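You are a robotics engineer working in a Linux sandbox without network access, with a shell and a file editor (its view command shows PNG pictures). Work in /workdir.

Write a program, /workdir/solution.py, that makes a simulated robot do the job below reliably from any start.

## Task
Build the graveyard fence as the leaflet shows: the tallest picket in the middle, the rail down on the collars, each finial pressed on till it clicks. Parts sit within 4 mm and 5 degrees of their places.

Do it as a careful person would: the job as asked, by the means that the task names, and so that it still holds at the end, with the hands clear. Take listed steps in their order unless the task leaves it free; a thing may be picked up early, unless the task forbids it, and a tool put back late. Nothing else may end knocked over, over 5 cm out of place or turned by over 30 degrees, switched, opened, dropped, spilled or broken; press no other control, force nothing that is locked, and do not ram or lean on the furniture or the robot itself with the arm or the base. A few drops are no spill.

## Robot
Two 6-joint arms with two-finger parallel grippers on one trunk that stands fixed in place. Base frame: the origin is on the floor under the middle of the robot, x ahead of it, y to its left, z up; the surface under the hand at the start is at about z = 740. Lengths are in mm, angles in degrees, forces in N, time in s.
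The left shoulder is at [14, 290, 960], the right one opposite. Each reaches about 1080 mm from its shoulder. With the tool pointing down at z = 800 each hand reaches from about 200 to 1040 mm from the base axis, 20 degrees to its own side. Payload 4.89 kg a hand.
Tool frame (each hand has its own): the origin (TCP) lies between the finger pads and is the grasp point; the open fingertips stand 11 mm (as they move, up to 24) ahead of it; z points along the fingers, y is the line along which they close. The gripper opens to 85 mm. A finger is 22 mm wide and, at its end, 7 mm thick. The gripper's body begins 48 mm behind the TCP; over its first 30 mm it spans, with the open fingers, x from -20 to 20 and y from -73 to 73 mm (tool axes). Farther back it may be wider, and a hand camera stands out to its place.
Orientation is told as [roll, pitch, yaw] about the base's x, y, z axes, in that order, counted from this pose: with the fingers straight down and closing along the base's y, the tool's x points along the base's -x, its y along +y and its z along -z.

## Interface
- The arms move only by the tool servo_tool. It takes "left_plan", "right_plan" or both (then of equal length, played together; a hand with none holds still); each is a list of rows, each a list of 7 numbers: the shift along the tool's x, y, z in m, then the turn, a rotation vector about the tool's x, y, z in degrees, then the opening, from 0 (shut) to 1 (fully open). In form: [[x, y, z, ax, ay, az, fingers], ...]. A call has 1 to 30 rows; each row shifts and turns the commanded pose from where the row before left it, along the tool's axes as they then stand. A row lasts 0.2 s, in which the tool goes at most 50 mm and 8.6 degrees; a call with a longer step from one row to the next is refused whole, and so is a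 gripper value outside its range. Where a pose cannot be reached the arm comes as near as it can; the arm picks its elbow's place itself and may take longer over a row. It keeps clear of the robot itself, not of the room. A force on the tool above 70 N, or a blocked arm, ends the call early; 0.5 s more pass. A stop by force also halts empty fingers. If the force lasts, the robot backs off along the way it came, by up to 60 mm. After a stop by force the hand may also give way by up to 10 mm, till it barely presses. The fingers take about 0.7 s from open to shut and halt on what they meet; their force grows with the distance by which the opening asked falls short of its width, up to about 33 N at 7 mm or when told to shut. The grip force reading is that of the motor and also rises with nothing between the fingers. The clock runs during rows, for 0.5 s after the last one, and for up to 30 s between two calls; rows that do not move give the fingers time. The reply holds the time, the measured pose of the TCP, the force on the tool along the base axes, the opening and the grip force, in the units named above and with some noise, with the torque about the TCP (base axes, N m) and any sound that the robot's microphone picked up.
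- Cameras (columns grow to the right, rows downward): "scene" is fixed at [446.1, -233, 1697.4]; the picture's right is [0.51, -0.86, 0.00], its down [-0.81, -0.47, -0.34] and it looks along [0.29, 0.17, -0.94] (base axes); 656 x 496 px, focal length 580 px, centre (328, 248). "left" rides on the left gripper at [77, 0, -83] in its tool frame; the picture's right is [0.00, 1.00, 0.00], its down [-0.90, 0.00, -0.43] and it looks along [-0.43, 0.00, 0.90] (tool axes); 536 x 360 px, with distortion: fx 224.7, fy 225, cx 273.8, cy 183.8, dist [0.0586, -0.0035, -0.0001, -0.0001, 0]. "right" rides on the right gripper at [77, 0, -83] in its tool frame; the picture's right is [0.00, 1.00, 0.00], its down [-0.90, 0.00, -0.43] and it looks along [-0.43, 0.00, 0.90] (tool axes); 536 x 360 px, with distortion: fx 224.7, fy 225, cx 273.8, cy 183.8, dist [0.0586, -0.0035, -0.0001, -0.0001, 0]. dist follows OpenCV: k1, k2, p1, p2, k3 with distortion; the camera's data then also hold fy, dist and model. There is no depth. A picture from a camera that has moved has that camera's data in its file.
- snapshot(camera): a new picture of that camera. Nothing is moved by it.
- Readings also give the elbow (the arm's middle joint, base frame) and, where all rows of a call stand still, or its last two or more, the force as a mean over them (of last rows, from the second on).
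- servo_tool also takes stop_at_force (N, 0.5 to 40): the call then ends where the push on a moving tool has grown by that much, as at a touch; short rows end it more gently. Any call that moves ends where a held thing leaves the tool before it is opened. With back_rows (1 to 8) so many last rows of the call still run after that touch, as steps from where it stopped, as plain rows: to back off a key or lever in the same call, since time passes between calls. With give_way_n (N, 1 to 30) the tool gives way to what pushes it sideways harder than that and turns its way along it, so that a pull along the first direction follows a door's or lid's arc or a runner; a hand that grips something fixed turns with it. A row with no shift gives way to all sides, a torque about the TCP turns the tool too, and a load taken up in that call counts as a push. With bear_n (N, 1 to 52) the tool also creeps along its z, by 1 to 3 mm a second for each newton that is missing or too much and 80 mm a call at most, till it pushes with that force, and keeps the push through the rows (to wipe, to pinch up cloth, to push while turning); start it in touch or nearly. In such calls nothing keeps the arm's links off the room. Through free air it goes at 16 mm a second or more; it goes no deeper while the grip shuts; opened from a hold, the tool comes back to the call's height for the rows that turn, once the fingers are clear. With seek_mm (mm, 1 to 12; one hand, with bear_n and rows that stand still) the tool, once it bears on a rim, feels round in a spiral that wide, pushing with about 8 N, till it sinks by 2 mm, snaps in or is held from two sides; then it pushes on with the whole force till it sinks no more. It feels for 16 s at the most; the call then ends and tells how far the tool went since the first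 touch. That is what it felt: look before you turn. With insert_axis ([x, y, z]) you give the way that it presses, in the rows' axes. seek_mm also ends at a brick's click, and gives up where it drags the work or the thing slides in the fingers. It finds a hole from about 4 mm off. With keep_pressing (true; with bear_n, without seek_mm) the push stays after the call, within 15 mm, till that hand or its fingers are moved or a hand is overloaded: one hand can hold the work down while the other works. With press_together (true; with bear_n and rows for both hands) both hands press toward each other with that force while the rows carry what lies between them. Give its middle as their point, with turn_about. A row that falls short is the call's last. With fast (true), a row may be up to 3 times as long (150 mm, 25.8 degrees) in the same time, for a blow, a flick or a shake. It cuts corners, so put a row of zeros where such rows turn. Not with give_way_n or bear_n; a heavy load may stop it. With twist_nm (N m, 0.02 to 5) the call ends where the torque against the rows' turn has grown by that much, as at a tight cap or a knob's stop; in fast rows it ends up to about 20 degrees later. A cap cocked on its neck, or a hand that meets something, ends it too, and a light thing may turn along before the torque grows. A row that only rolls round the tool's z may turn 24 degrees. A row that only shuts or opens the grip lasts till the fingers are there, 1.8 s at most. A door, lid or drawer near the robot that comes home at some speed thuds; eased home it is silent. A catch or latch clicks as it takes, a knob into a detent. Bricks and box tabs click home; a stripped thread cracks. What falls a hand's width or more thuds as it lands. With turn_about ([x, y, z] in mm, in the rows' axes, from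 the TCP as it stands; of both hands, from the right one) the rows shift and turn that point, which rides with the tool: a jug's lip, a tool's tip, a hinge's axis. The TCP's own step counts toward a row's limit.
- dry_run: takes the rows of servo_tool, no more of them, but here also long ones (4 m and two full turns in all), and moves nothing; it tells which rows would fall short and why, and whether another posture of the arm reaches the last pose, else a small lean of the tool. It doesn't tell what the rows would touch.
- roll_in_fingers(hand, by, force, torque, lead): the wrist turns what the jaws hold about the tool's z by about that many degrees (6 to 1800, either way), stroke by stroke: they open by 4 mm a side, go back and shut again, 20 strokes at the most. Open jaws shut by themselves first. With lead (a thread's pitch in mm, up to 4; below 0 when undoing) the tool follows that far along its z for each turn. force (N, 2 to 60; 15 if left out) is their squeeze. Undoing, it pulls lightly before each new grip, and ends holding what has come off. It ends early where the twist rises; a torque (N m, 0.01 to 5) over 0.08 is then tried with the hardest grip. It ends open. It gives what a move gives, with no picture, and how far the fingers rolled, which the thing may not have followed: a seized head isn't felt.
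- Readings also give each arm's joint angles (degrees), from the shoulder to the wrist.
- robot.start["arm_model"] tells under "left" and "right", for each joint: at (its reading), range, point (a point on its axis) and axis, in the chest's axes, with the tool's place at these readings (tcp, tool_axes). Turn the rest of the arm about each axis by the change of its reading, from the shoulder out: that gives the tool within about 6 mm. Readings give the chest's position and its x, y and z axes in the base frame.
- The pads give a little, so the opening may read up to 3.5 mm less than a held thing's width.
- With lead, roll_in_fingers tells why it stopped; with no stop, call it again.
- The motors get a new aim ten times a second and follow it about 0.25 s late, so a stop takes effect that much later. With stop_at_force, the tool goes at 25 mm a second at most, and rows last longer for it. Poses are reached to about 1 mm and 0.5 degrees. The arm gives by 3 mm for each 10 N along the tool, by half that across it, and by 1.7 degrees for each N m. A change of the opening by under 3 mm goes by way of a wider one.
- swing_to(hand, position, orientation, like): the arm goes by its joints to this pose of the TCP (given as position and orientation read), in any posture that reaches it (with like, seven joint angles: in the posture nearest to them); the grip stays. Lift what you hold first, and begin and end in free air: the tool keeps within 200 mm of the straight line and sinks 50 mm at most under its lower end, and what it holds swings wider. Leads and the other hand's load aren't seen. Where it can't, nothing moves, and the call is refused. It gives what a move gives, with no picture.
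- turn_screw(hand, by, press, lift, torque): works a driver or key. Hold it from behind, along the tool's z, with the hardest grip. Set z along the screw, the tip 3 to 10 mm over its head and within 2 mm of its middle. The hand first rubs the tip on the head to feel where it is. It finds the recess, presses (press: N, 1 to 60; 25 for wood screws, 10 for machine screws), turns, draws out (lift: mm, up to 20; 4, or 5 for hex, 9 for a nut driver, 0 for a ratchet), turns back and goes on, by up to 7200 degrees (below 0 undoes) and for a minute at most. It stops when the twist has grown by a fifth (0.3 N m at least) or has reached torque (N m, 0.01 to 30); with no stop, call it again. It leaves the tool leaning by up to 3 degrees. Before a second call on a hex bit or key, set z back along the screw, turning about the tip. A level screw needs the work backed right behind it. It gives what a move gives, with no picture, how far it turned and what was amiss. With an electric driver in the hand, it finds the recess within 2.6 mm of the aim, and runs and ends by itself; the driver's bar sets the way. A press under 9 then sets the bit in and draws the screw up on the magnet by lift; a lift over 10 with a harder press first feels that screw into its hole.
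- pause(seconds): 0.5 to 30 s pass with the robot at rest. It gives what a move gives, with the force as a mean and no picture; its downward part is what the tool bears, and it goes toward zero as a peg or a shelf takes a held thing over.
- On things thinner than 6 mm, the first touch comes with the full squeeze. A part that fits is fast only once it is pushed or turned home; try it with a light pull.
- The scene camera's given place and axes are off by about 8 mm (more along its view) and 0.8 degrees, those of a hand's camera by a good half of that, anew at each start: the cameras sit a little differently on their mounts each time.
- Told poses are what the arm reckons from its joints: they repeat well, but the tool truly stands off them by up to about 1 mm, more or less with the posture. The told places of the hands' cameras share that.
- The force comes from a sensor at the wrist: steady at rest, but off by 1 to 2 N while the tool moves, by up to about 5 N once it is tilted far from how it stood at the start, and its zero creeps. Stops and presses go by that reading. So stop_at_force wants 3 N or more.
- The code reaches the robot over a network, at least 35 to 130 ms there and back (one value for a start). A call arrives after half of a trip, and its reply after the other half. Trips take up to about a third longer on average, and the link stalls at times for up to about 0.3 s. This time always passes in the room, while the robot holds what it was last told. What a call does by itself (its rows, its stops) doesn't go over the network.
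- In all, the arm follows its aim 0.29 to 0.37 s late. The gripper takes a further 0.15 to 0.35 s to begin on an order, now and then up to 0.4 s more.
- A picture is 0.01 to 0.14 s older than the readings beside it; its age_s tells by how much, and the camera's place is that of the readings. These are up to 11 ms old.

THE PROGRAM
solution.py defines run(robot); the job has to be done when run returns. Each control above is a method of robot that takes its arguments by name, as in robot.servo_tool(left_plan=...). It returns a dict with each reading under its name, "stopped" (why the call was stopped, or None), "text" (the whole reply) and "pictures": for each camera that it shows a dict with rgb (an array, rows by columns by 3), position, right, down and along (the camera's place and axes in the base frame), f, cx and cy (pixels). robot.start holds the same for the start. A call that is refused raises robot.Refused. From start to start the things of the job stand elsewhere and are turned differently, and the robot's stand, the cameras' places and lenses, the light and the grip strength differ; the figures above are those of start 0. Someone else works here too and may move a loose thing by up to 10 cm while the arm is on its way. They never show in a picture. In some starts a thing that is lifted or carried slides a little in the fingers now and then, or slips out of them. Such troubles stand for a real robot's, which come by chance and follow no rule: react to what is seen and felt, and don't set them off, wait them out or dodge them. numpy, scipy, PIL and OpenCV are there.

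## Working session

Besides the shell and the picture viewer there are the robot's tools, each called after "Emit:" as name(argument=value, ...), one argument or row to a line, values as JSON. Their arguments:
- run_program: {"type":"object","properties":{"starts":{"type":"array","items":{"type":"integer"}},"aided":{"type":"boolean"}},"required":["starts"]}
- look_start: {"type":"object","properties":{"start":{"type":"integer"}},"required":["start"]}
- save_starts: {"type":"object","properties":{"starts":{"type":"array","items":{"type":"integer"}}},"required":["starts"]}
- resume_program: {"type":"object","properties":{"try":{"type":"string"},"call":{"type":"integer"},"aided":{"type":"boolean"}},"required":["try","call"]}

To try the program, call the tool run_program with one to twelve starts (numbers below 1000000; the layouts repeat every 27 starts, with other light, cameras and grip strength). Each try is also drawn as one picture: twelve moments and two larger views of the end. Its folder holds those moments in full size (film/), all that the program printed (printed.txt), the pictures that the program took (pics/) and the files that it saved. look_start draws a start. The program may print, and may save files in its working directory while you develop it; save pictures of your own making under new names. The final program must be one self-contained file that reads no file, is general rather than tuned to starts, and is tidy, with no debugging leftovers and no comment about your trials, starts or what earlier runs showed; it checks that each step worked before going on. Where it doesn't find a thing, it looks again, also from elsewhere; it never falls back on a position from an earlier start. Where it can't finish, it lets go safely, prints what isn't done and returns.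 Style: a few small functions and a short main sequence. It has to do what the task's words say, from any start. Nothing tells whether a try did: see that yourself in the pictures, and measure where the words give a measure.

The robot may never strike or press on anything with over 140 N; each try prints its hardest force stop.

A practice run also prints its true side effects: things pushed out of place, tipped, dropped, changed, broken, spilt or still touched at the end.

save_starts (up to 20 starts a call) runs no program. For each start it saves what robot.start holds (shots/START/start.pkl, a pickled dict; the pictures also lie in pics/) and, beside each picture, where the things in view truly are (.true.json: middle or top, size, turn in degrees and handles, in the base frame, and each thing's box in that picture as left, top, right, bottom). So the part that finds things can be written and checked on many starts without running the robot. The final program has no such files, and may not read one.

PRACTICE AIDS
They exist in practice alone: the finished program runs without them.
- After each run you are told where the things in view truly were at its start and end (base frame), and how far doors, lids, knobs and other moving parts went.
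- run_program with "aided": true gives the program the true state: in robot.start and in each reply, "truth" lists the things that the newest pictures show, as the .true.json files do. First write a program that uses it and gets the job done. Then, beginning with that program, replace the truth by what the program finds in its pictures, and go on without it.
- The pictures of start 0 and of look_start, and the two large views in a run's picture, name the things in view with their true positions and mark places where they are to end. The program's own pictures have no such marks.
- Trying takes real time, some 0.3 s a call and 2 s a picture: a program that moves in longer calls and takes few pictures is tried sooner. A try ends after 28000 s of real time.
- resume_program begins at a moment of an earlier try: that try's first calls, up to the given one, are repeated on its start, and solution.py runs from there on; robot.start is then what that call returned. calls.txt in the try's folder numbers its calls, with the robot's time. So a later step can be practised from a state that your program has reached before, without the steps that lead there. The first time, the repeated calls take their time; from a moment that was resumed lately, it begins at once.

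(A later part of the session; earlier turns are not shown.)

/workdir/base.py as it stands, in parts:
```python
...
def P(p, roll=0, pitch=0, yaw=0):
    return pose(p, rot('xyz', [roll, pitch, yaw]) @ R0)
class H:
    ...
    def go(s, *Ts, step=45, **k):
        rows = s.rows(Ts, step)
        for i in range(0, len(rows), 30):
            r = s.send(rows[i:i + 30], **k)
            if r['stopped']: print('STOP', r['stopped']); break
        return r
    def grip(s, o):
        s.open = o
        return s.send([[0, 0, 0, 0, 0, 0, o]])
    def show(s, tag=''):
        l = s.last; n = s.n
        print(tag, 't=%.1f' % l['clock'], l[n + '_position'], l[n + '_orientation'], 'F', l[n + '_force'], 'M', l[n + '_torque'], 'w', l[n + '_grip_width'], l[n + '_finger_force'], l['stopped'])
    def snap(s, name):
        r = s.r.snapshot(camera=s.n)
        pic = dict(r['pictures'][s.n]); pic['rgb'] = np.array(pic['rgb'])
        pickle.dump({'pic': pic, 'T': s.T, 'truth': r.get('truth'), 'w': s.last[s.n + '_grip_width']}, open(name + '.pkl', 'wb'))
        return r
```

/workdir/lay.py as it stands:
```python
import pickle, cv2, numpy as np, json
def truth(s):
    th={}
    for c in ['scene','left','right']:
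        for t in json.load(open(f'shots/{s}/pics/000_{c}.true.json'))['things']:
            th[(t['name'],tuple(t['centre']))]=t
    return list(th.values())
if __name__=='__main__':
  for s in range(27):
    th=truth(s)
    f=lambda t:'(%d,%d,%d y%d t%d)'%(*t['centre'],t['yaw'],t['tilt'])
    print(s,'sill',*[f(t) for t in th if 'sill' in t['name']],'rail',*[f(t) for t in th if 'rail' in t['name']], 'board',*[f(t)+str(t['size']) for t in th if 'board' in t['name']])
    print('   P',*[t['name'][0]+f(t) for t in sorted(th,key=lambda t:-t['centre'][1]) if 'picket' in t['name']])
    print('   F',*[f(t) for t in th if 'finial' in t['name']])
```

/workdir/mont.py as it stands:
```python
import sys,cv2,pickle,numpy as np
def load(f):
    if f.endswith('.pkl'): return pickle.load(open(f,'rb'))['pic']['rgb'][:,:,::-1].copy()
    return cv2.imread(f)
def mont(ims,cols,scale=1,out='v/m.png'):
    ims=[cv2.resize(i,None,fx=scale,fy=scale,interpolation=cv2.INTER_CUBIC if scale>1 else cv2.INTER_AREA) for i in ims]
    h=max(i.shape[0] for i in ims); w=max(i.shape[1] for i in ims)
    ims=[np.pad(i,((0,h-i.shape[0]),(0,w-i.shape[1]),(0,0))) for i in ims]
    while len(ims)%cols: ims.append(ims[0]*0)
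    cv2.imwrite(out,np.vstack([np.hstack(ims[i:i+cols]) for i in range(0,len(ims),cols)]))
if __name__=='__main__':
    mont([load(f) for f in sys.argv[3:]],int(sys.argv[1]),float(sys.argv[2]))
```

View /workdir/v/m1.png

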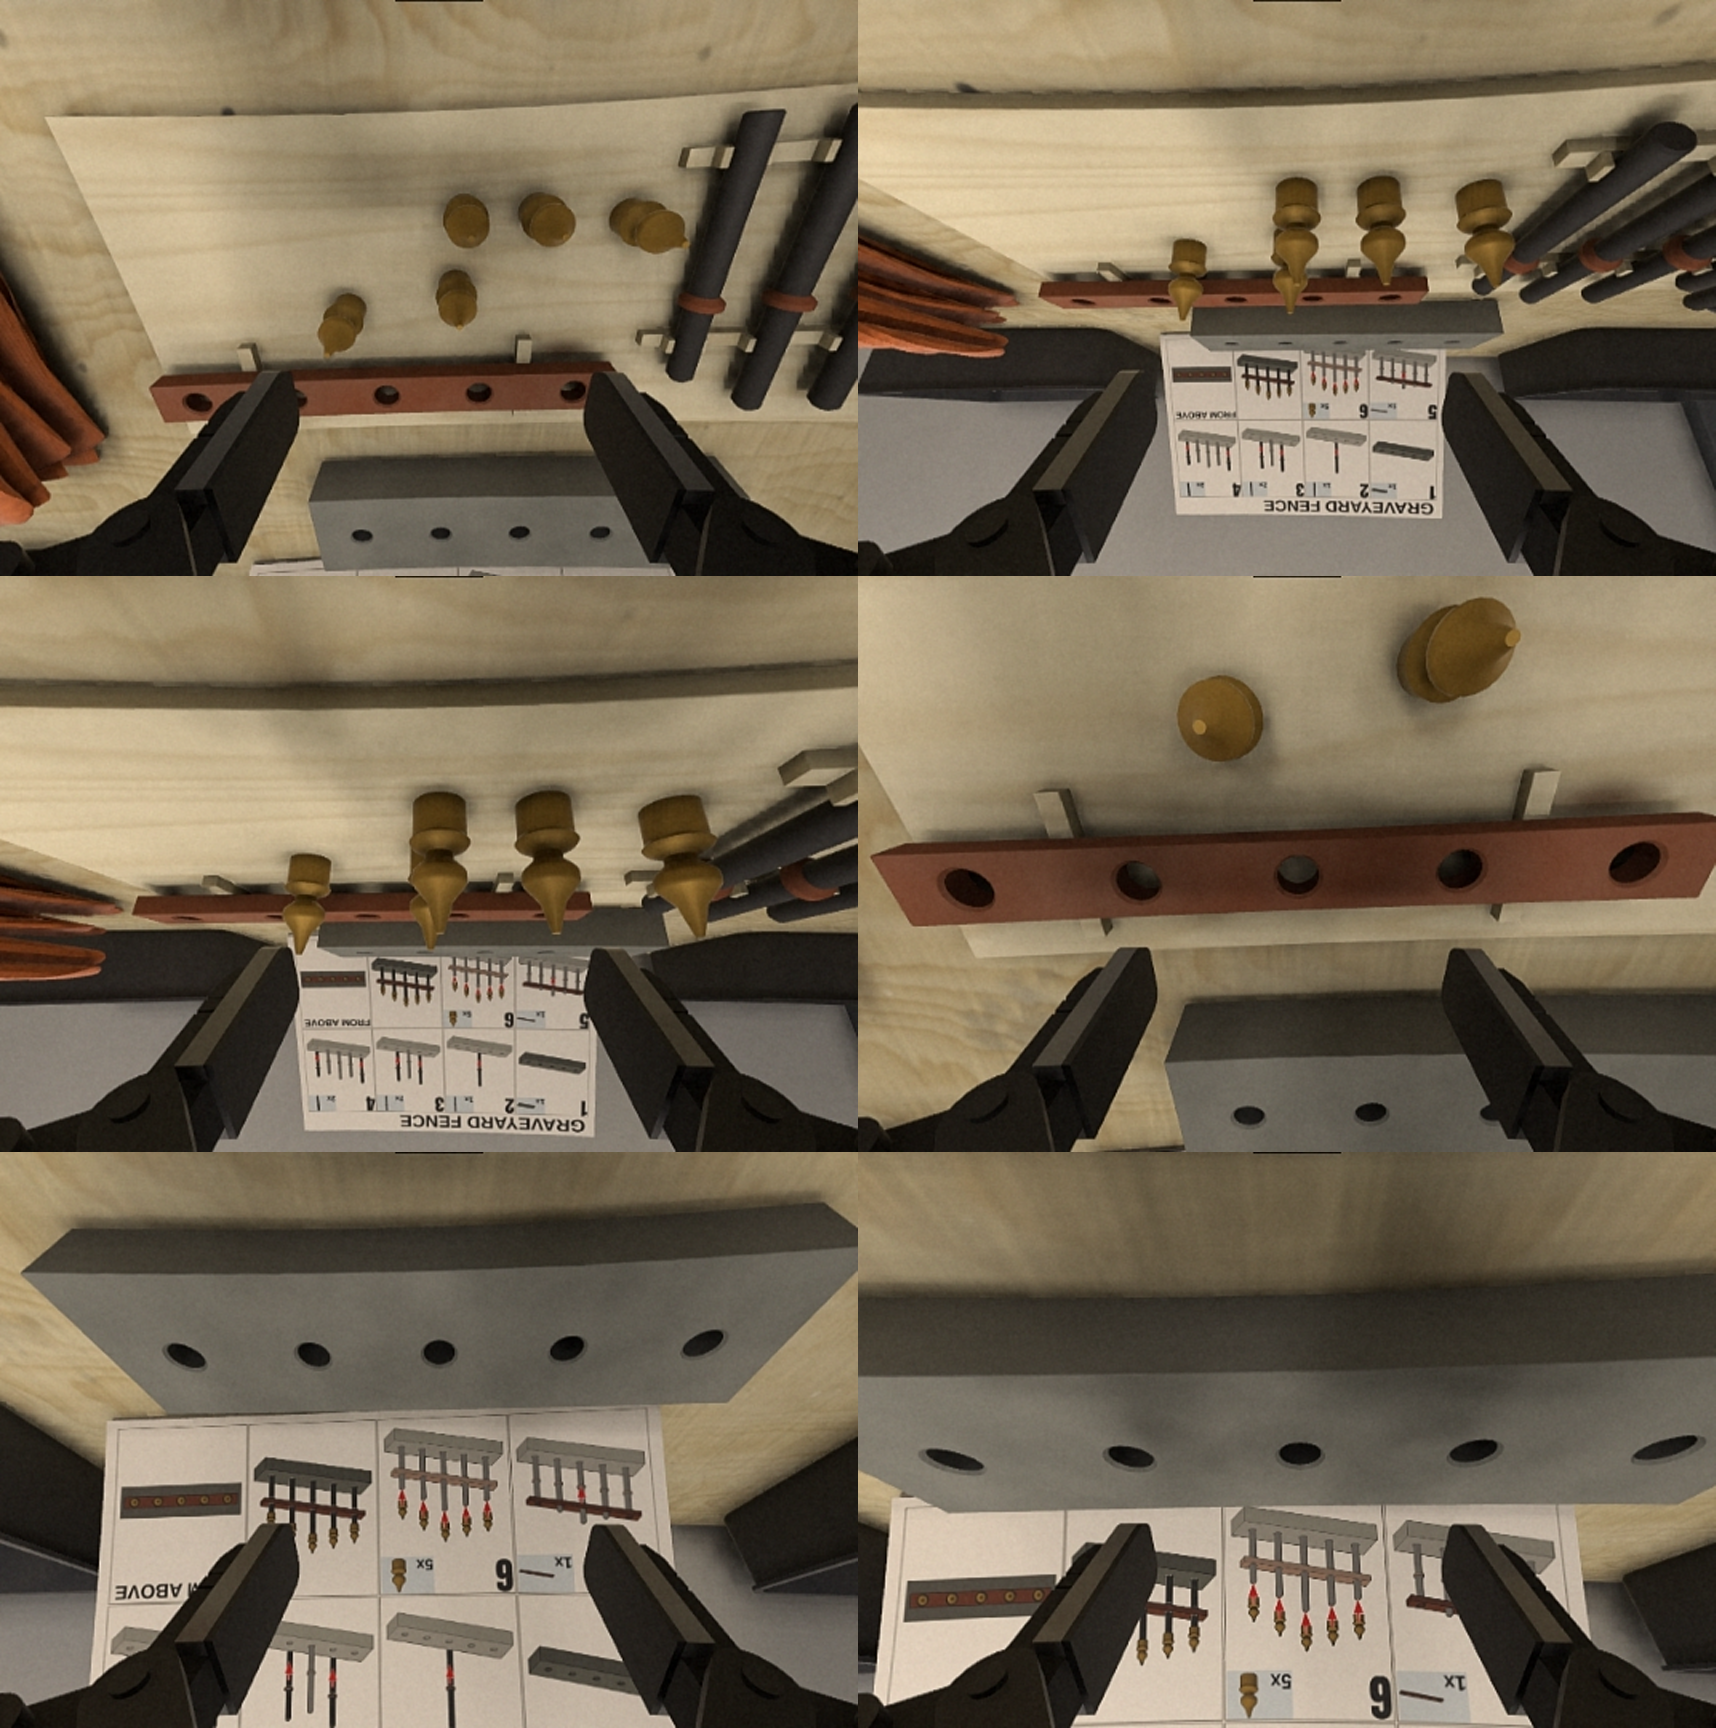

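View /workdir/v/m.png

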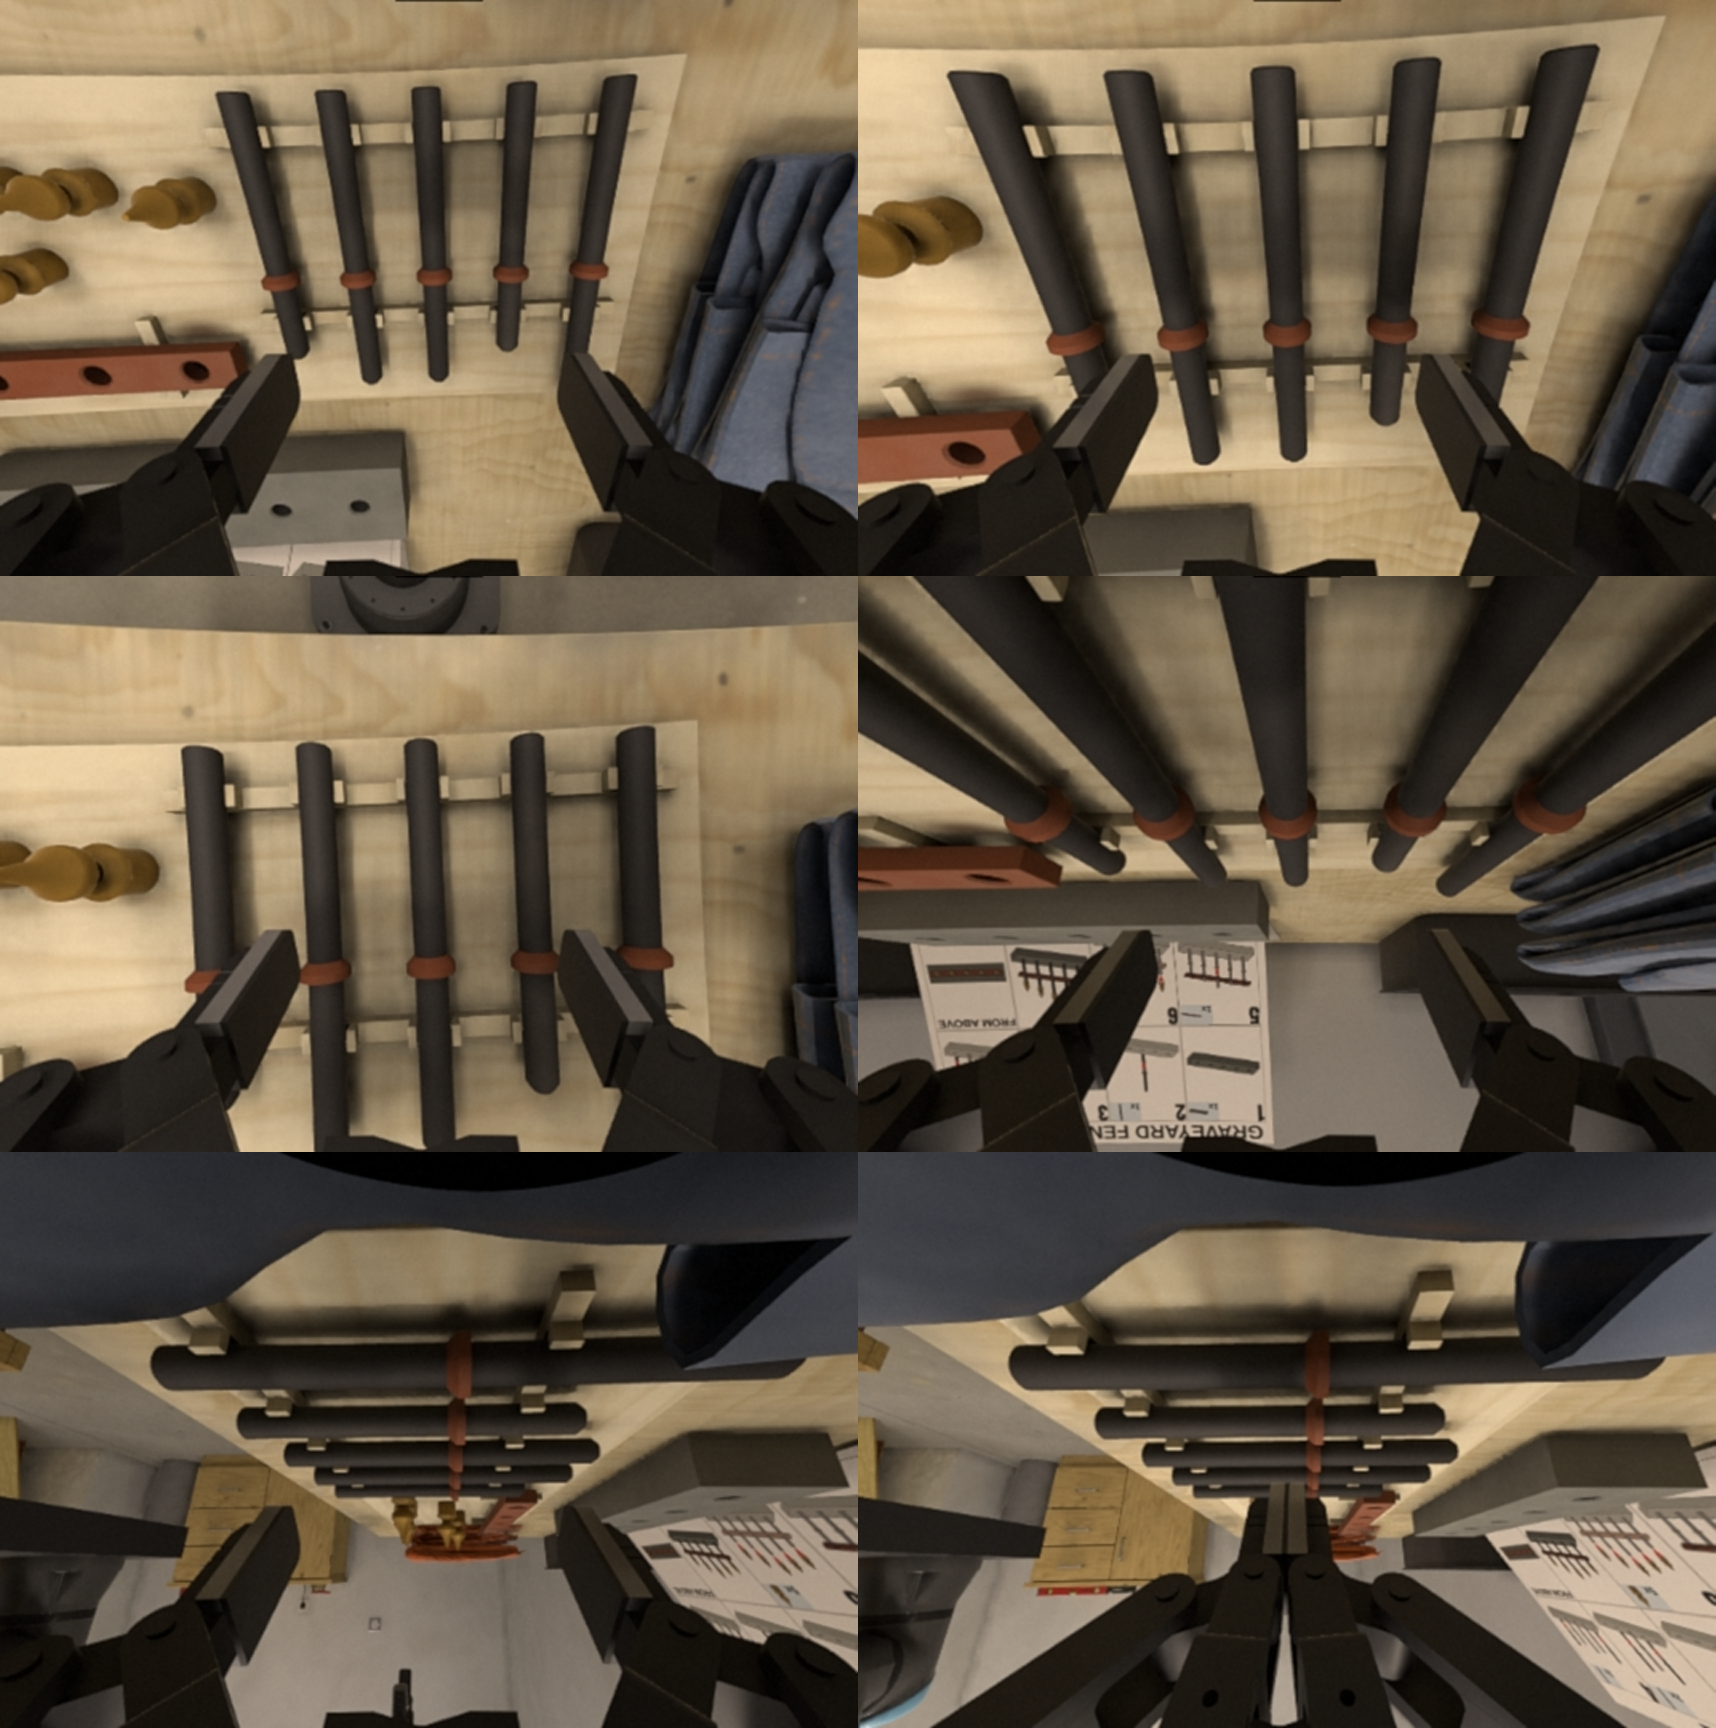

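```bash
cd /workdir; cat > geo.py <<'E'
import numpy as np, cv2, pickle
def proj(pic, X):
    R=np.array([pic['right'],pic['down'],pic['along']]); c=(np.asarray(X,float)-np.array(pic['position']))@R.T
    x,y=c[...,0]/c[...,2],c[...,1]/c[...,2]
    k=list(pic.get('dist',[0]*5)); r2=x*x+y*y; g=1+k[0]*r2+k[1]*r2*r2+k[4]*r2**3
    xd=x*g+2*k[2]*x*y+k[3]*(r2+2*x*x); yd=y*g+k[2]*(r2+2*y*y)+2*k[3]*x*y
    return np.stack([pic['f']*xd+pic['cx'],pic.get('fy',pic['f'])*yd+pic['cy']],-1)
def rect(pic,o,u,v,w,h,s=4,grid=10):
    a,b=np.meshgrid((np.arange(w*s)/s-w/2),(np.arange(h*s)/s-h/2))
    X=np.array(o)+a[...,None]*np.array(u)+b[...,None]*np.array(v)
    m=proj(pic,X).astype('f4')
    im=cv2.remap(pic['rgb'][:,:,::-1],m[...,0],m[...,1],cv2.INTER_CUBIC)
    im=(255*(im/255.)**0.7).astype('u1')
    if grid:
        for i in range(-(w//2//grid),w//2//grid+1):
            for j in range(-(h//2//grid),h//2//grid+1):
                cv2.circle(im,(int((i*grid+w/2)*s),int((j*grid+h/2)*s)),1 if i%5 or j%5 else 3,(0,255,0) if i or j else (0,0,255),-1)
    return im
E
python3 -c "
from geo import *; from mont import mont
L=lambda n:pickle.load(open('runs/003_start0/'+n+'.pkl','rb'))['pic']
a=np.radians(2); u=np.array([-np.sin(a),np.cos(a),0]); v=np.array([np.cos(a),np.sin(a),0])
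A=rect(L('a5'),[928,-131,780],u,v,360,100)
B=rect(L('a4'),[794,-237,771],u,v,360,50)
C=rect(L('b2'),[707,64,765],v,u,240,70,6)
D=np.hstack([rect(L('a3'),[667,-185,777],[0,1,0],[0,0,-1],40,70,9,5),rect(L('a3'),[666,-140,777],[-.3,.95,0],[0,0,-1],40,70,9,5),rect(L('a4'),[794,-237,771],u,v,40,70,9,5),rect(L('a5'),[928,-131,780],u,v,40,70,9,5)])
cv2.imwrite('v/m.png',np.vstack([A,B,C,D]))
"
```

```text
(no output)
```

View /workdir/v/m.png

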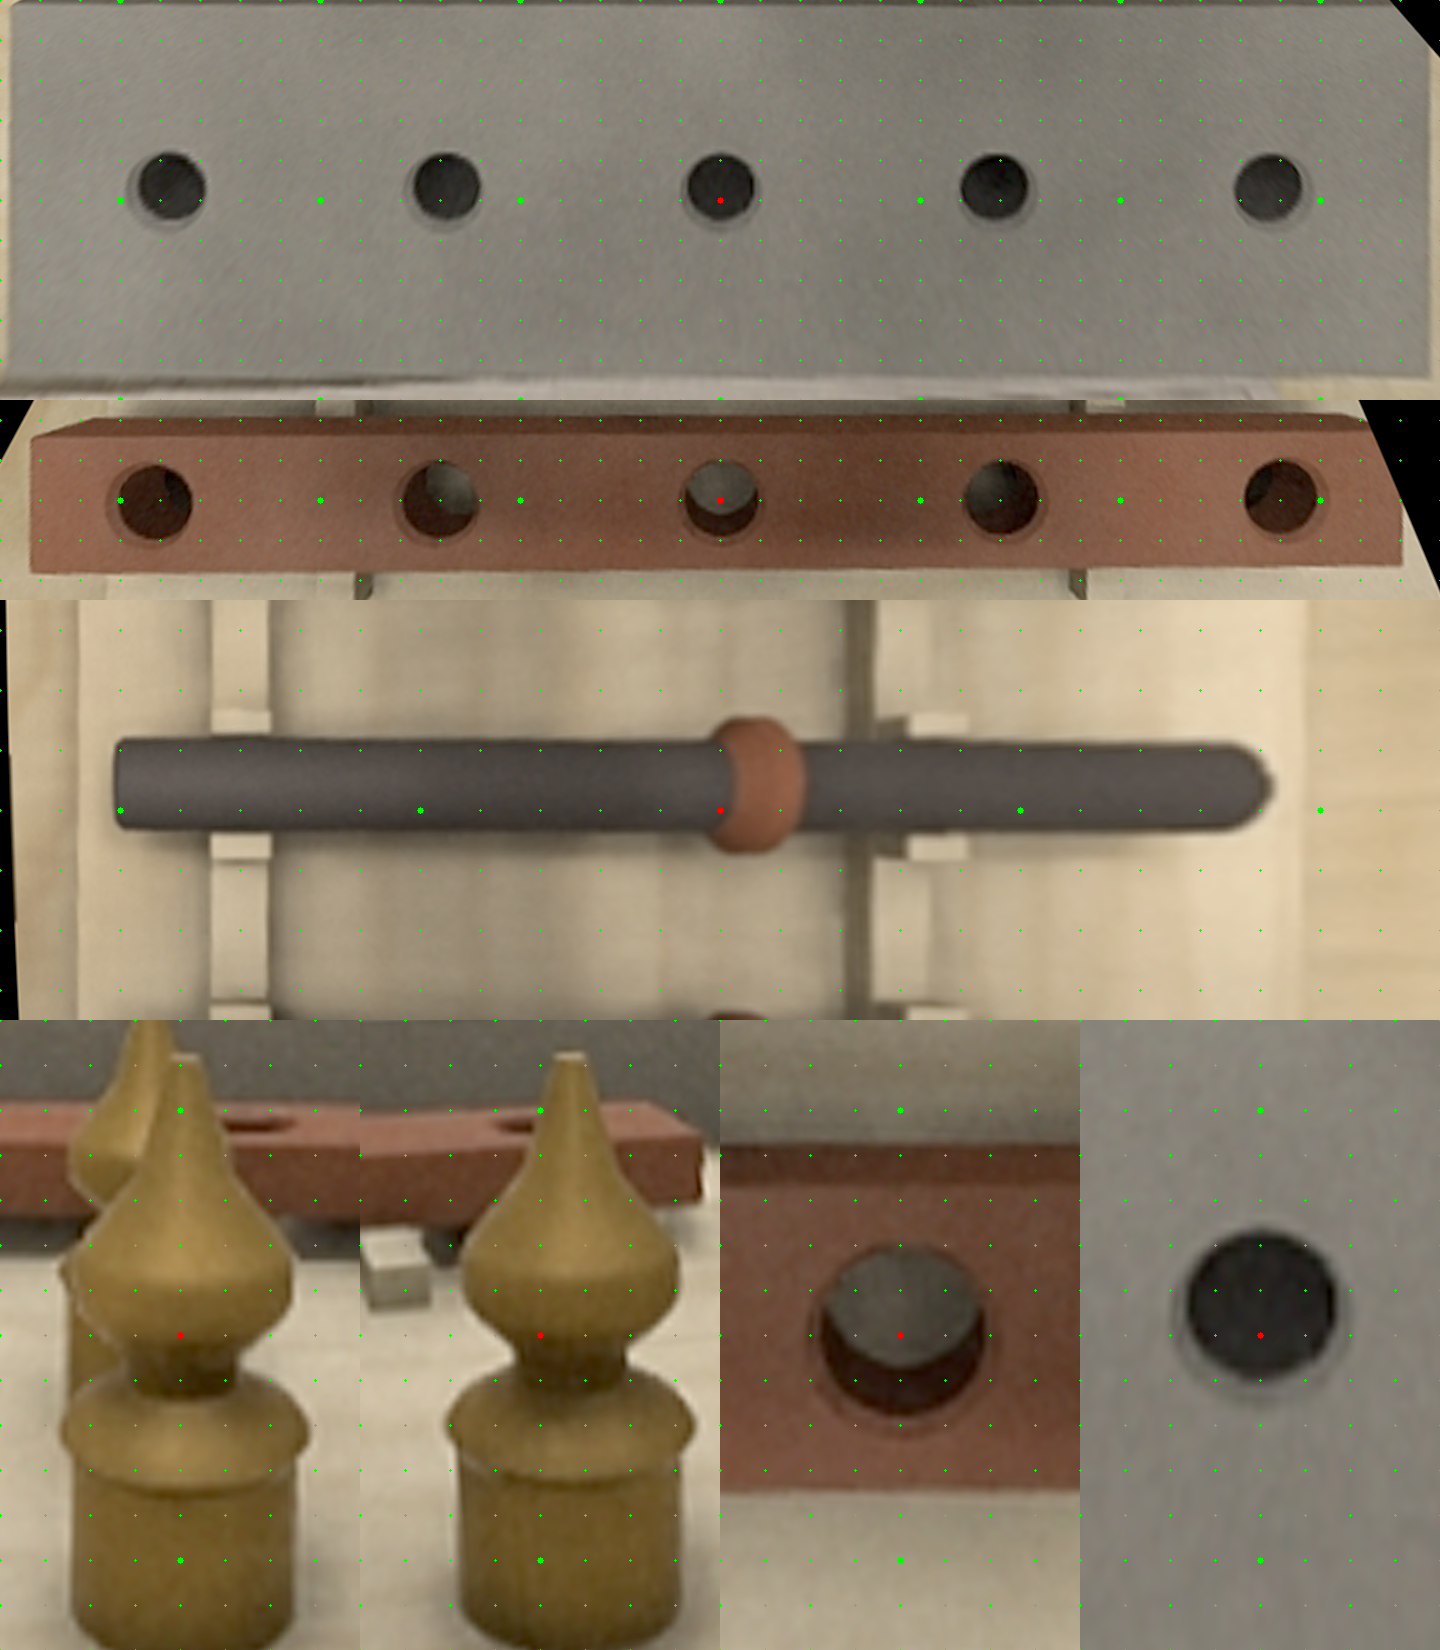

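```bash
cd /workdir
cat base.py > solution.py; cat >> solution.py <<'E'
def tr(r, name):
    return [(t['centre'], t['yaw'], t['tilt']) for t in r['truth'] if name in t['name']] if isinstance(r['truth'], list) else [(t['centre'], t['yaw'], t['tilt']) for t in r['truth']['things'] if name in t['name']]
def fix(h, T):
    h.go(T); h.go(T)
def at(p, pitch, yaw, z0):
    T = P(p, 0, pitch, yaw); T[:3, 3] -= z0 * T[:3, 2]; return T
def up(T, d):
    T = T.copy(); T[2, 3] += d; return T
def run(robot):
    L, R = H(robot, 'left'), H(robot, 'right')
    # look at the other gripper
    L.go(P([560, 100, 1000], 0, 0, 90)); 
    R.go(P([560, -130, 1060], 0, -65, 90)); R.snap('g1'); L.show(); R.show()
    L.grip(0.35); R.snap('g2')
    L.go(P([560, 100, 1000], 0, 0, 0)); R.snap('g3'); L.show()
    R.go(P([450, -500, 1100]))
    for i, (y, hy) in enumerate([(195, -54), (95, -120), (45, 12), (145, -186), (-5, 78)]):
        h = 135
        G = at([448 + h, y, 765], 40, 0, 15)
        L.open = 0.4
        L.go(up(G, 80)); fix(L, up(G, 30)); 
        if i == 0: L.snap('p0')
        L.go(G, stop_at_force=8); L.show('down'); L.grip(0); L.show('grip')
        if i == 0: L.snap('p1')
        L.go(up(G, 40), step=15); L.go(up(G, 270))
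        Q = at([760, hy, 780 + h], -50, -25 if hy < 50 else 0, 15)
        L.go(up(Q, 120), up(Q, 30)); fix(L, up(Q, 8)); L.show('hover')
        r = L.snap('p2_%d' % i); print(tr(r, 'picket'))
        r = L.go(up(Q, -40), stop_at_force=8); L.show('ins'); print(L.T[2, 3] - Q[2, 3], tr(r, 'picket'), tr(r, 'sill'))
        if i == 0: print(r['text'][-600:])
        L.grip(0.45); T = L.T; T[:3, 3] -= 60 * T[:3, 2]; L.go(T); r = L.snap('p3_%d' % i); print(tr(r, 'picket'))
        L.go(up(T, 120))
E
```

```text
(no output)
```

Emit:
run_program(
  starts=[9],
  aided=true,
)

```text
start 9: the program ran to its end; ended at 137 s after 90 calls; force stops 0; side effects: fence picket0 on the floor; picture: runs/004_start9/film.png
truly, at the start (base frame, mm): fence sill middle [760.0, -54.0, 760.0], turned -90.0 degrees; short picket middle [530.0, 145.0, 765.0], turned -90.0 degrees; medium picket middle [543.0, 45.0, 765.0], turned -90.0 degrees; tall picket middle [555.0, 195.0, 765.0], turned -90.0 degrees; medium picket middle [543.0, 95.0, 765.0], turned -90.0 degrees; short picket middle [531.0, -5.0, 765.0], turned -90.0 degrees; fence rail middle [619.0, -209.0, 764.0], turned -90.0 degrees; finial middle [480.0, -317.0, 777.0], turned 93.0 degrees; finial middle [539.0, -263.0, 777.0], turned 90.0 degrees; finial middle [410.0, -187.0, 768.0], turned 141.0 degrees; finial middle [463.0, -146.0, 777.0], turned 75.0 degrees; finial middle [412.0, -21.0, 768.0], turned 108.0 degrees; blue jeans middle [620.0, 379.0, 804.0], its own corners (two of the hem, then the upper outer ends) [[576.0, 293.0, 807.0], [552.0, 316.0, 808.0], [715.0, 360.0, 812.0], [713.0, 347.0, 819.0]], the middle of its top edge [721.0, 469.0, 809.0], 25% lying open; folded blue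 jeans middle [611.0, 379.0, 779.0], turned -89.0 degrees; orange t-shirt middle [602.0, -521.0, 793.0], its own corners (two of the hem, then the upper outer ends) [[722.0, -501.0, 795.0], [718.0, -566.0, 790.0], [631.0, -592.0, 791.0], [636.0, -450.0, 793.0]], the middle of its top edge [727.0, -522.0, 789.0], 27% lying open; folded blue jeans middle [617.0, 389.0, 753.0], turned -91.0 degrees
truly, at the end (base frame, mm): fence sill middle [760.0, -54.0, 760.0], turned -90.0 degrees; short picket middle [159.0, 303.0, 11.0], turned 80.0 degrees; medium picket middle [573.0, 38.0, 763.0], turned -113.0 degrees; medium picket middle [538.0, 139.0, 760.0], turned 37.0 degrees; short picket middle [760.0, 78.0, 831.0], turned -66.0 degrees; fence rail middle [617.0, -220.0, 764.0], turned -90.0 degrees; finial middle [478.0, -330.0, 777.0], turned 94.0 degrees; finial middle [544.0, -277.0, 777.0], turned 88.0 degrees; finial middle [410.0, -187.0, 768.0], turned 141.0 degrees; finial middle [489.0, -114.0, 761.0], turned -171.0 degrees; finial middle [412.0, -21.0, 768.0], turned 108.0 degrees; orange t-shirt middle [602.0, -521.0, 793.0], its own corners (two of the hem, then the upper outer ends) [[722.0, -501.0, 795.0], [718.0, -566.0, 790.0], [631.0, -592.0, 791.0], [636.0, -450.0, 793.0]], the middle of its top edge [727.0, -522.0, 789.0], 27% lying open; parts board middle [566.0, -70.0, 752.0], turned -91.0 degrees; folded orange t-shirt middle [611.0, -528.0, 771.0], turned -89.0 degrees; leaflet middle [934.0, -127.0, 873.0], turned -92.0 degrees; folded orange t-shirt middle [620.0, -523.0, 750.0], turned -91.0 degrees
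-0.2, 39.9, -0.3] F [3.6, -1.6, -0.1] M [0.18, 0.46, -0.08] w 34.1 0.1 stopped in row 1 (left hand): the force on the tool changed by as much as was asked; the commanded pose now lies on the row's line, as far along as the tool got
grip t=96.8 [593.2, 145.1, 778.9] [-0.1, 39.9, -0.3] F [3.2, -1.6, -1.0] M [0.2, 0.47, -0.08] w 0.0 17.6 None
hover t=105.9 [749.5, -181.6, 932.3] [0.0, -50.4, -24.9] F [-2.6, 0.3, 0.9] M [0.03, -0.15, 0.06] w 0.0 17.3 None
[([159.0, 303.0, 11.0], 80.0, 88), ([572.0, 45.0, 763.0], -113.0, 86), ([503.0, 285.0, 752.0], -92.0, 90), ([537.0, 146.0, 760.0], 45.0, 88), ([528.0, 4.0, 765.0], -92.0, 90)]
ins t=108.6 [748.9, -180.9, 884.5] [0.4, -50.0, -25.1] F [-2.5, -0.2, 1.2] M [0.09, -0.11, 0.12] w 0.0 18.0 None
-40.1418141452981 [([159.0, 303.0, 11.0], 80.0, 88), ([572.0, 45.0, 763.0], -113.0, 86), ([503.0, 285.0, 752.0], -92.0, 90), ([537.0, 146.0, 760.0], 45.0, 88), ([528.0, 4.0, 765.0], -92.0, 90)] [([760.0, -54.0, 760.0], -90.0, 0)]
[([159.0, 303.0, 11.0], 80.0, 88), ([572.0, 45.0, 763.0], -113.0, 86), ([503.0, 285.0, 752.0], -92.0, 90), ([537.0, 146.0, 760.0], 45.0, 88), ([528.0, 4.0, 765.0], -92.0, 90)]
down t=119.9 [592.0, -6.3, 778.3] [0.4, 39.9, 0.2] F [0.8, -3.0, 5.2] M [0.28, 0.42, -0.02] w 33.5 0.1 None
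grip t=121.2 [592.4, -4.7, 778.2] [-0.1, 40.0, -0.6] F [2.4, 1.2, 4.5] M [0.21, 0.47, -0.39] w 19.2 22.1 None
hover t=130.1 [748.4, 77.9, 932.6] [0.3, -50.0, 0.1] F [-2.3, 0.7, 1.0] M [-0.05, -0.09, -0.11] w 15.5 22.1 None
[([159.0, 303.0, 11.0], 80.0, 88), ([573.0, 38.0, 763.0], -113.0, 86), ([503.0, 285.0, 752.0], -92.0, 90), ([538.0, 139.0, 760.0], 37.0, 88), ([762.0, 78.0, 870.0], -66.0, 0)]
STOP stopped in row 2 (left hand): the force on the tool changed by as much as was asked; the commanded pose now lies on the row's line, as far along as the tool got
ins t=132.8 [748.5, 77.9, 894.6] [-0.2, -50.4, 0.0] F [-2.9, 0.8, 2.0] M [-0.08, -0.23, -0.12] w 15.5 21.9 stopped in row 2 (left hand): the force on the tool changed by as much as was asked; the commanded pose now lies on the row's line, as far along as the tool got
-30.041814145298076 [([159.0, 303.0, 11.0], 80.0, 88), ([573.0, 38.0, 763.0], -113.0, 86), ([503.0, 285.0, 752.0], -92.0, 90), ([538.0, 139.0, 760.0], 37.0, 88), ([762.0, 78.0, 832.0], -66.0, 1)] [([760.0, -54.0, 760.0], -90.0, 0)]
[([159.0, 303.0, 11.0], 80.0, 88), ([573.0, 38.0, 763.0], -113.0, 86), ([503.0, 285.0, 752.0], -92.0, 90), ([538.0, 139.0, 760.0], 37.0, 88), ([760.0, 78.0, 831.0], -66.0, 0)]
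```

```bash
cd /workdir; cut -c1-230 runs/004_start9/printed.txt | head -24; D=runs/004_start9; python3 mont.py 3 1.2 $D/g?.pkl $D/p0.pkl $D/p1.pkl $D/p2_0.pkl $D/p2_4.pkl $D/p3_4.pkl $D/p3_0.pkl
```

```text
 t=3.1 [560.1, 99.5, 999.7] [-0.1, -0.2, 90.1] F [0.2, -0.2, 0.6] M [0.03, 0.05, 0.0] w 85.2 0.0 None
 t=6.6 [560.0, -130.0, 1060.3] [-0.2, -65.0, 89.9] F [2.4, -1.8, 1.9] M [-0.18, 0.01, 0.14] w 85.2 0.1 None
 t=11.5 [560.0, 99.7, 999.6] [-0.2, -0.1, 0.1] F [-0.2, -0.7, 0.4] M [0.1, -0.03, 0.01] w 29.1 0.1 None
STOP stopped in row 1 (left hand): the force on the tool changed by as much as was asked; the commanded pose now lies on the row's line, as far along as the tool got
down t=21.4 [592.4, 195.4, 781.6] [0.0, 40.1, 0.2] F [3.3, -0.7, 0.8] M [0.09, 0.39, 0.02] w 34.4 0.1 stopped in row 1 (left hand): the force on the tool changed by as much as was asked; the commanded pose now lies on the row's li
grip t=22.9 [592.2, 195.4, 782.3] [0.0, 40.1, 0.1] F [3.5, -0.6, 1.1] M [0.08, 0.46, -0.02] w 24.8 22.1 None
STOP stopped in row 5 (left hand): the held thing left the tool; the commanded pose is now the measured one
hover t=31.4 [749.8, -48.6, 932.6] [0.2, -50.0, -25.2] F [-2.6, 0.1, 1.2] M [0.06, -0.13, 0.09] w 0.0 15.8 None
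[([532.0, 195.0, 772.0], -71.0, 84), ([561.0, 29.0, 774.0], 30.0, 80), ([550.0, 234.0, 761.0], -62.0, 97), ([557.0, 123.0, 760.0], -169.0, 88), ([530.0, 2.0, 765.0], -90.0, 90)]
ins t=34.2 [748.6, -49.5, 885.0] [-0.5, -49.7, -24.6] F [-2.3, 0.3, 1.4] M [0.06, -0.07, 0.06] w 0.0 15.9 None
-39.6418141452981 [([532.0, 195.0, 772.0], -71.0, 84), ([561.0, 29.0, 774.0], 30.0, 80), ([550.0, 234.0, 761.0], -62.0, 97), ([557.0, 123.0, 760.0], -169.0, 88), ([530.0, 2.0, 765.0], -90.0, 90)] [([760.0, -54.0, 760.0], -90.0, 0)
.06]
left_grip_width: 0.0
left_finger_force: 15.9
left_joint angles: [25.0, 46.4, 0.0, 91.0, 187.1, 89.8, 0.2]
left_elbow: [336.1, 284.0, 1253.0]
right_position: [451.5, -501.1, 1100.0]
right_orientation: [-0.2, -0.3, 0.2]
right_force: [0.2, 0.3, 0.1]
right_torque: [-0.05, 0.04, -0.02]
right_grip_width: 85.2
right_finger_force: 0.1
right_joint angles: [-31.3, -15.8, 0.0, 109.8, 94.4, 90.0, -31.5]
right_elbow: [-34.9, -354.0, 1369.1]
```

View /workdir/v/m.png

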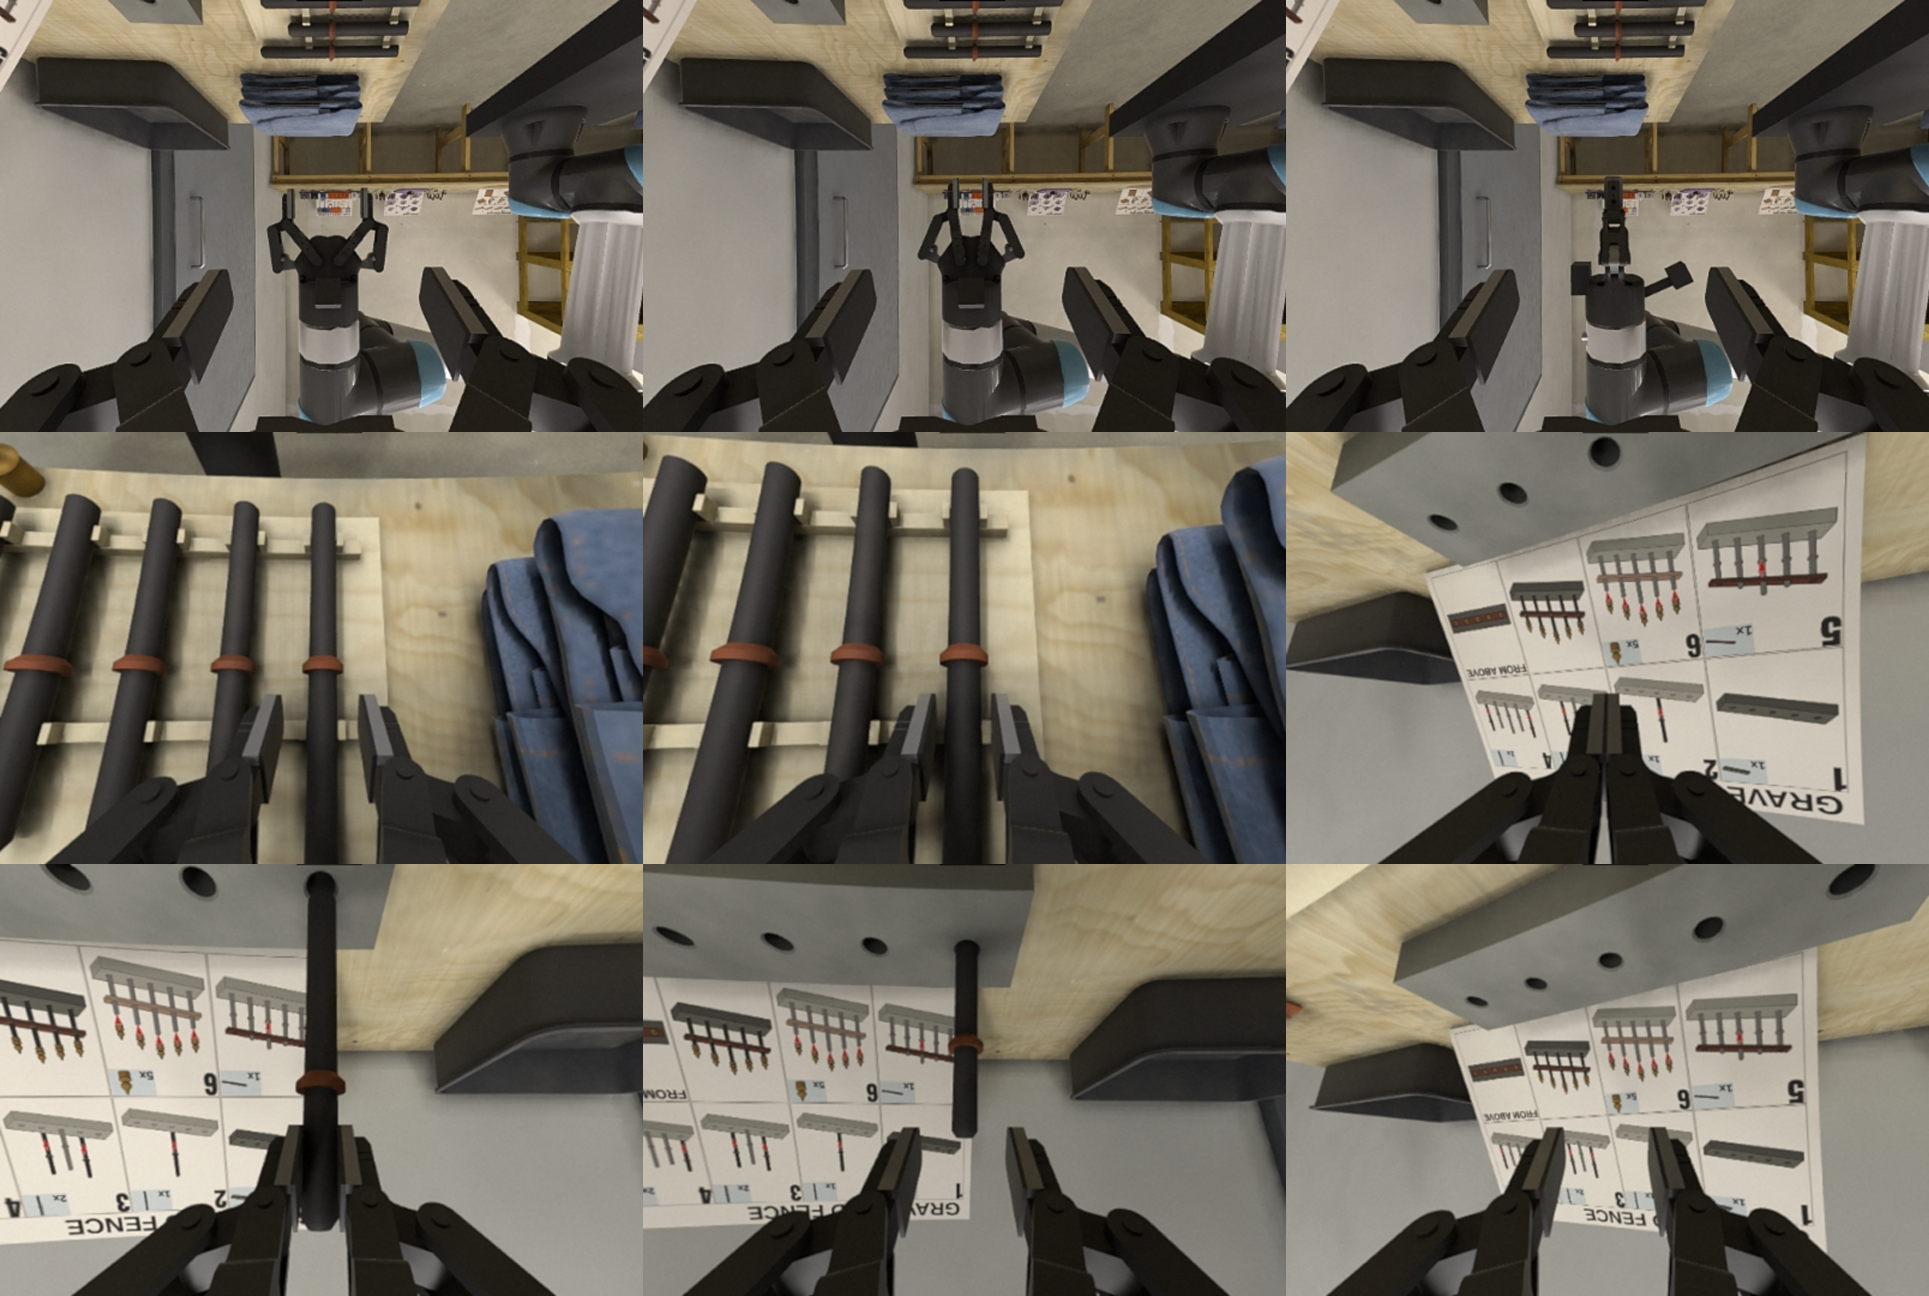

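```bash
cd /workdir
python3 -c "
from geo import *; from mont import mont
L=lambda n:pickle.load(open('runs/004_start9/'+n+'.pkl','rb'))['pic']
cv2.imwrite('v/m.png',np.hstack([rect(L(n),[560,100,1100],[1,0,0],[0,0,-1],w,320,3) for n,w in [('g1',170),('g2',170),('g3',240)]]))
"
cat base.py > solution.py; cat >> solution.py <<'E'
def tr(r, name):
    return [(t['centre'], t['yaw'], t['tilt']) for t in r['truth'] if name in t['name']] if isinstance(r['truth'], list) else [(t['centre'], t['yaw'], t['tilt']) for t in r['truth']['things'] if name in t['name']]
def fix(h, T):
    h.go(T); h.go(T)
def at(p, pitch, yaw, z0):
    T = P(p, 0, pitch, yaw); T[:3, 3] -= z0 * T[:3, 2]; return T
def up(T, d):
    T = T.copy(); T[2, 3] += d; return T
def run(robot):
    L, R = H(robot, 'left'), H(robot, 'right')
    R.go(P([450, -500, 1100]))
    for i, (y, hy) in enumerate([(195, -54), (95, -120), (45, 12), (145, -186), (-5, 78)]):
        h = 74
        G = at([448 + h, y, 765], 40, 0, 15)
        L.open = 0.36
        L.go(up(G, 80)); fix(L, up(G, 30)); 
        L.go(G, stop_at_force=8); L.show('down'); L.grip(0); L.show('grip')
        if i == 0: L.snap('p1')
        L.go(up(G, 40), step=15); L.go(up(G, 200))
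        Q = at([760, hy, 780 + h], -50, -25 if hy < 50 else 0, 15)
        L.go(up(Q, 120), up(Q, 30)); fix(L, up(Q, 8)); L.show('hover')
        r = L.snap('p2_%d' % i)
        r = L.go(up(Q, -40), stop_at_force=8); L.show('ins'); print(L.T[2, 3] - Q[2, 3])
        L.grip(0.45); T = L.T; T[:3, 3] -= 60 * T[:3, 2]; T[2,3]-=20; L.go(T); T[:2, 3] -= 100 * T[:2, 2]; L.go(T)
        L.go(up(T, 150))
    r = L.snap('p3'); print(tr(r, 'picket'))
    L.go(P([450, 450, 1100]))
    G = P([619, -209 - 99, 764 + 14], 0, 0, 90); R.open = 0.65
    R.go(up(G, 100)); fix(R, up(G, 40)); R.snap('r0'); R.go(G, stop_at_force=8); R.show('down'); R.grip(0); R.show('grip'); R.snap('r1')
    R.go(up(G, 40), step=15); R.go(up(G, 240)); R.show('lifted'); r = R.snap('r2'); print(tr(r, 'rail'))
    Q = P([760, -54 - 99, 748.5 + 110 + 7 + 14], 0, 0, 90)
    R.go(up(Q, 140)); fix(R, up(Q, 115)); r = R.snap('r3'); print(tr(r, 'rail'))
    L.go(P([560, 150, 1020], 0, -50, -30)); L.snap('r4')
    for d in (90, 65, 40, 15, -8):
        R.go(up(Q, d), stop_at_force=6); R.show('rail %d' % d); r = L.snap('r5_%d' % d); print(tr(r, 'rail'))
        if R.last['stopped']: break
    R.grip(0.6); R.go(up(R.T, 150)); r = L.snap('r6'); print(tr(r, 'rail'), tr(r, 'picket'))
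E
```

```text
(no output)
```

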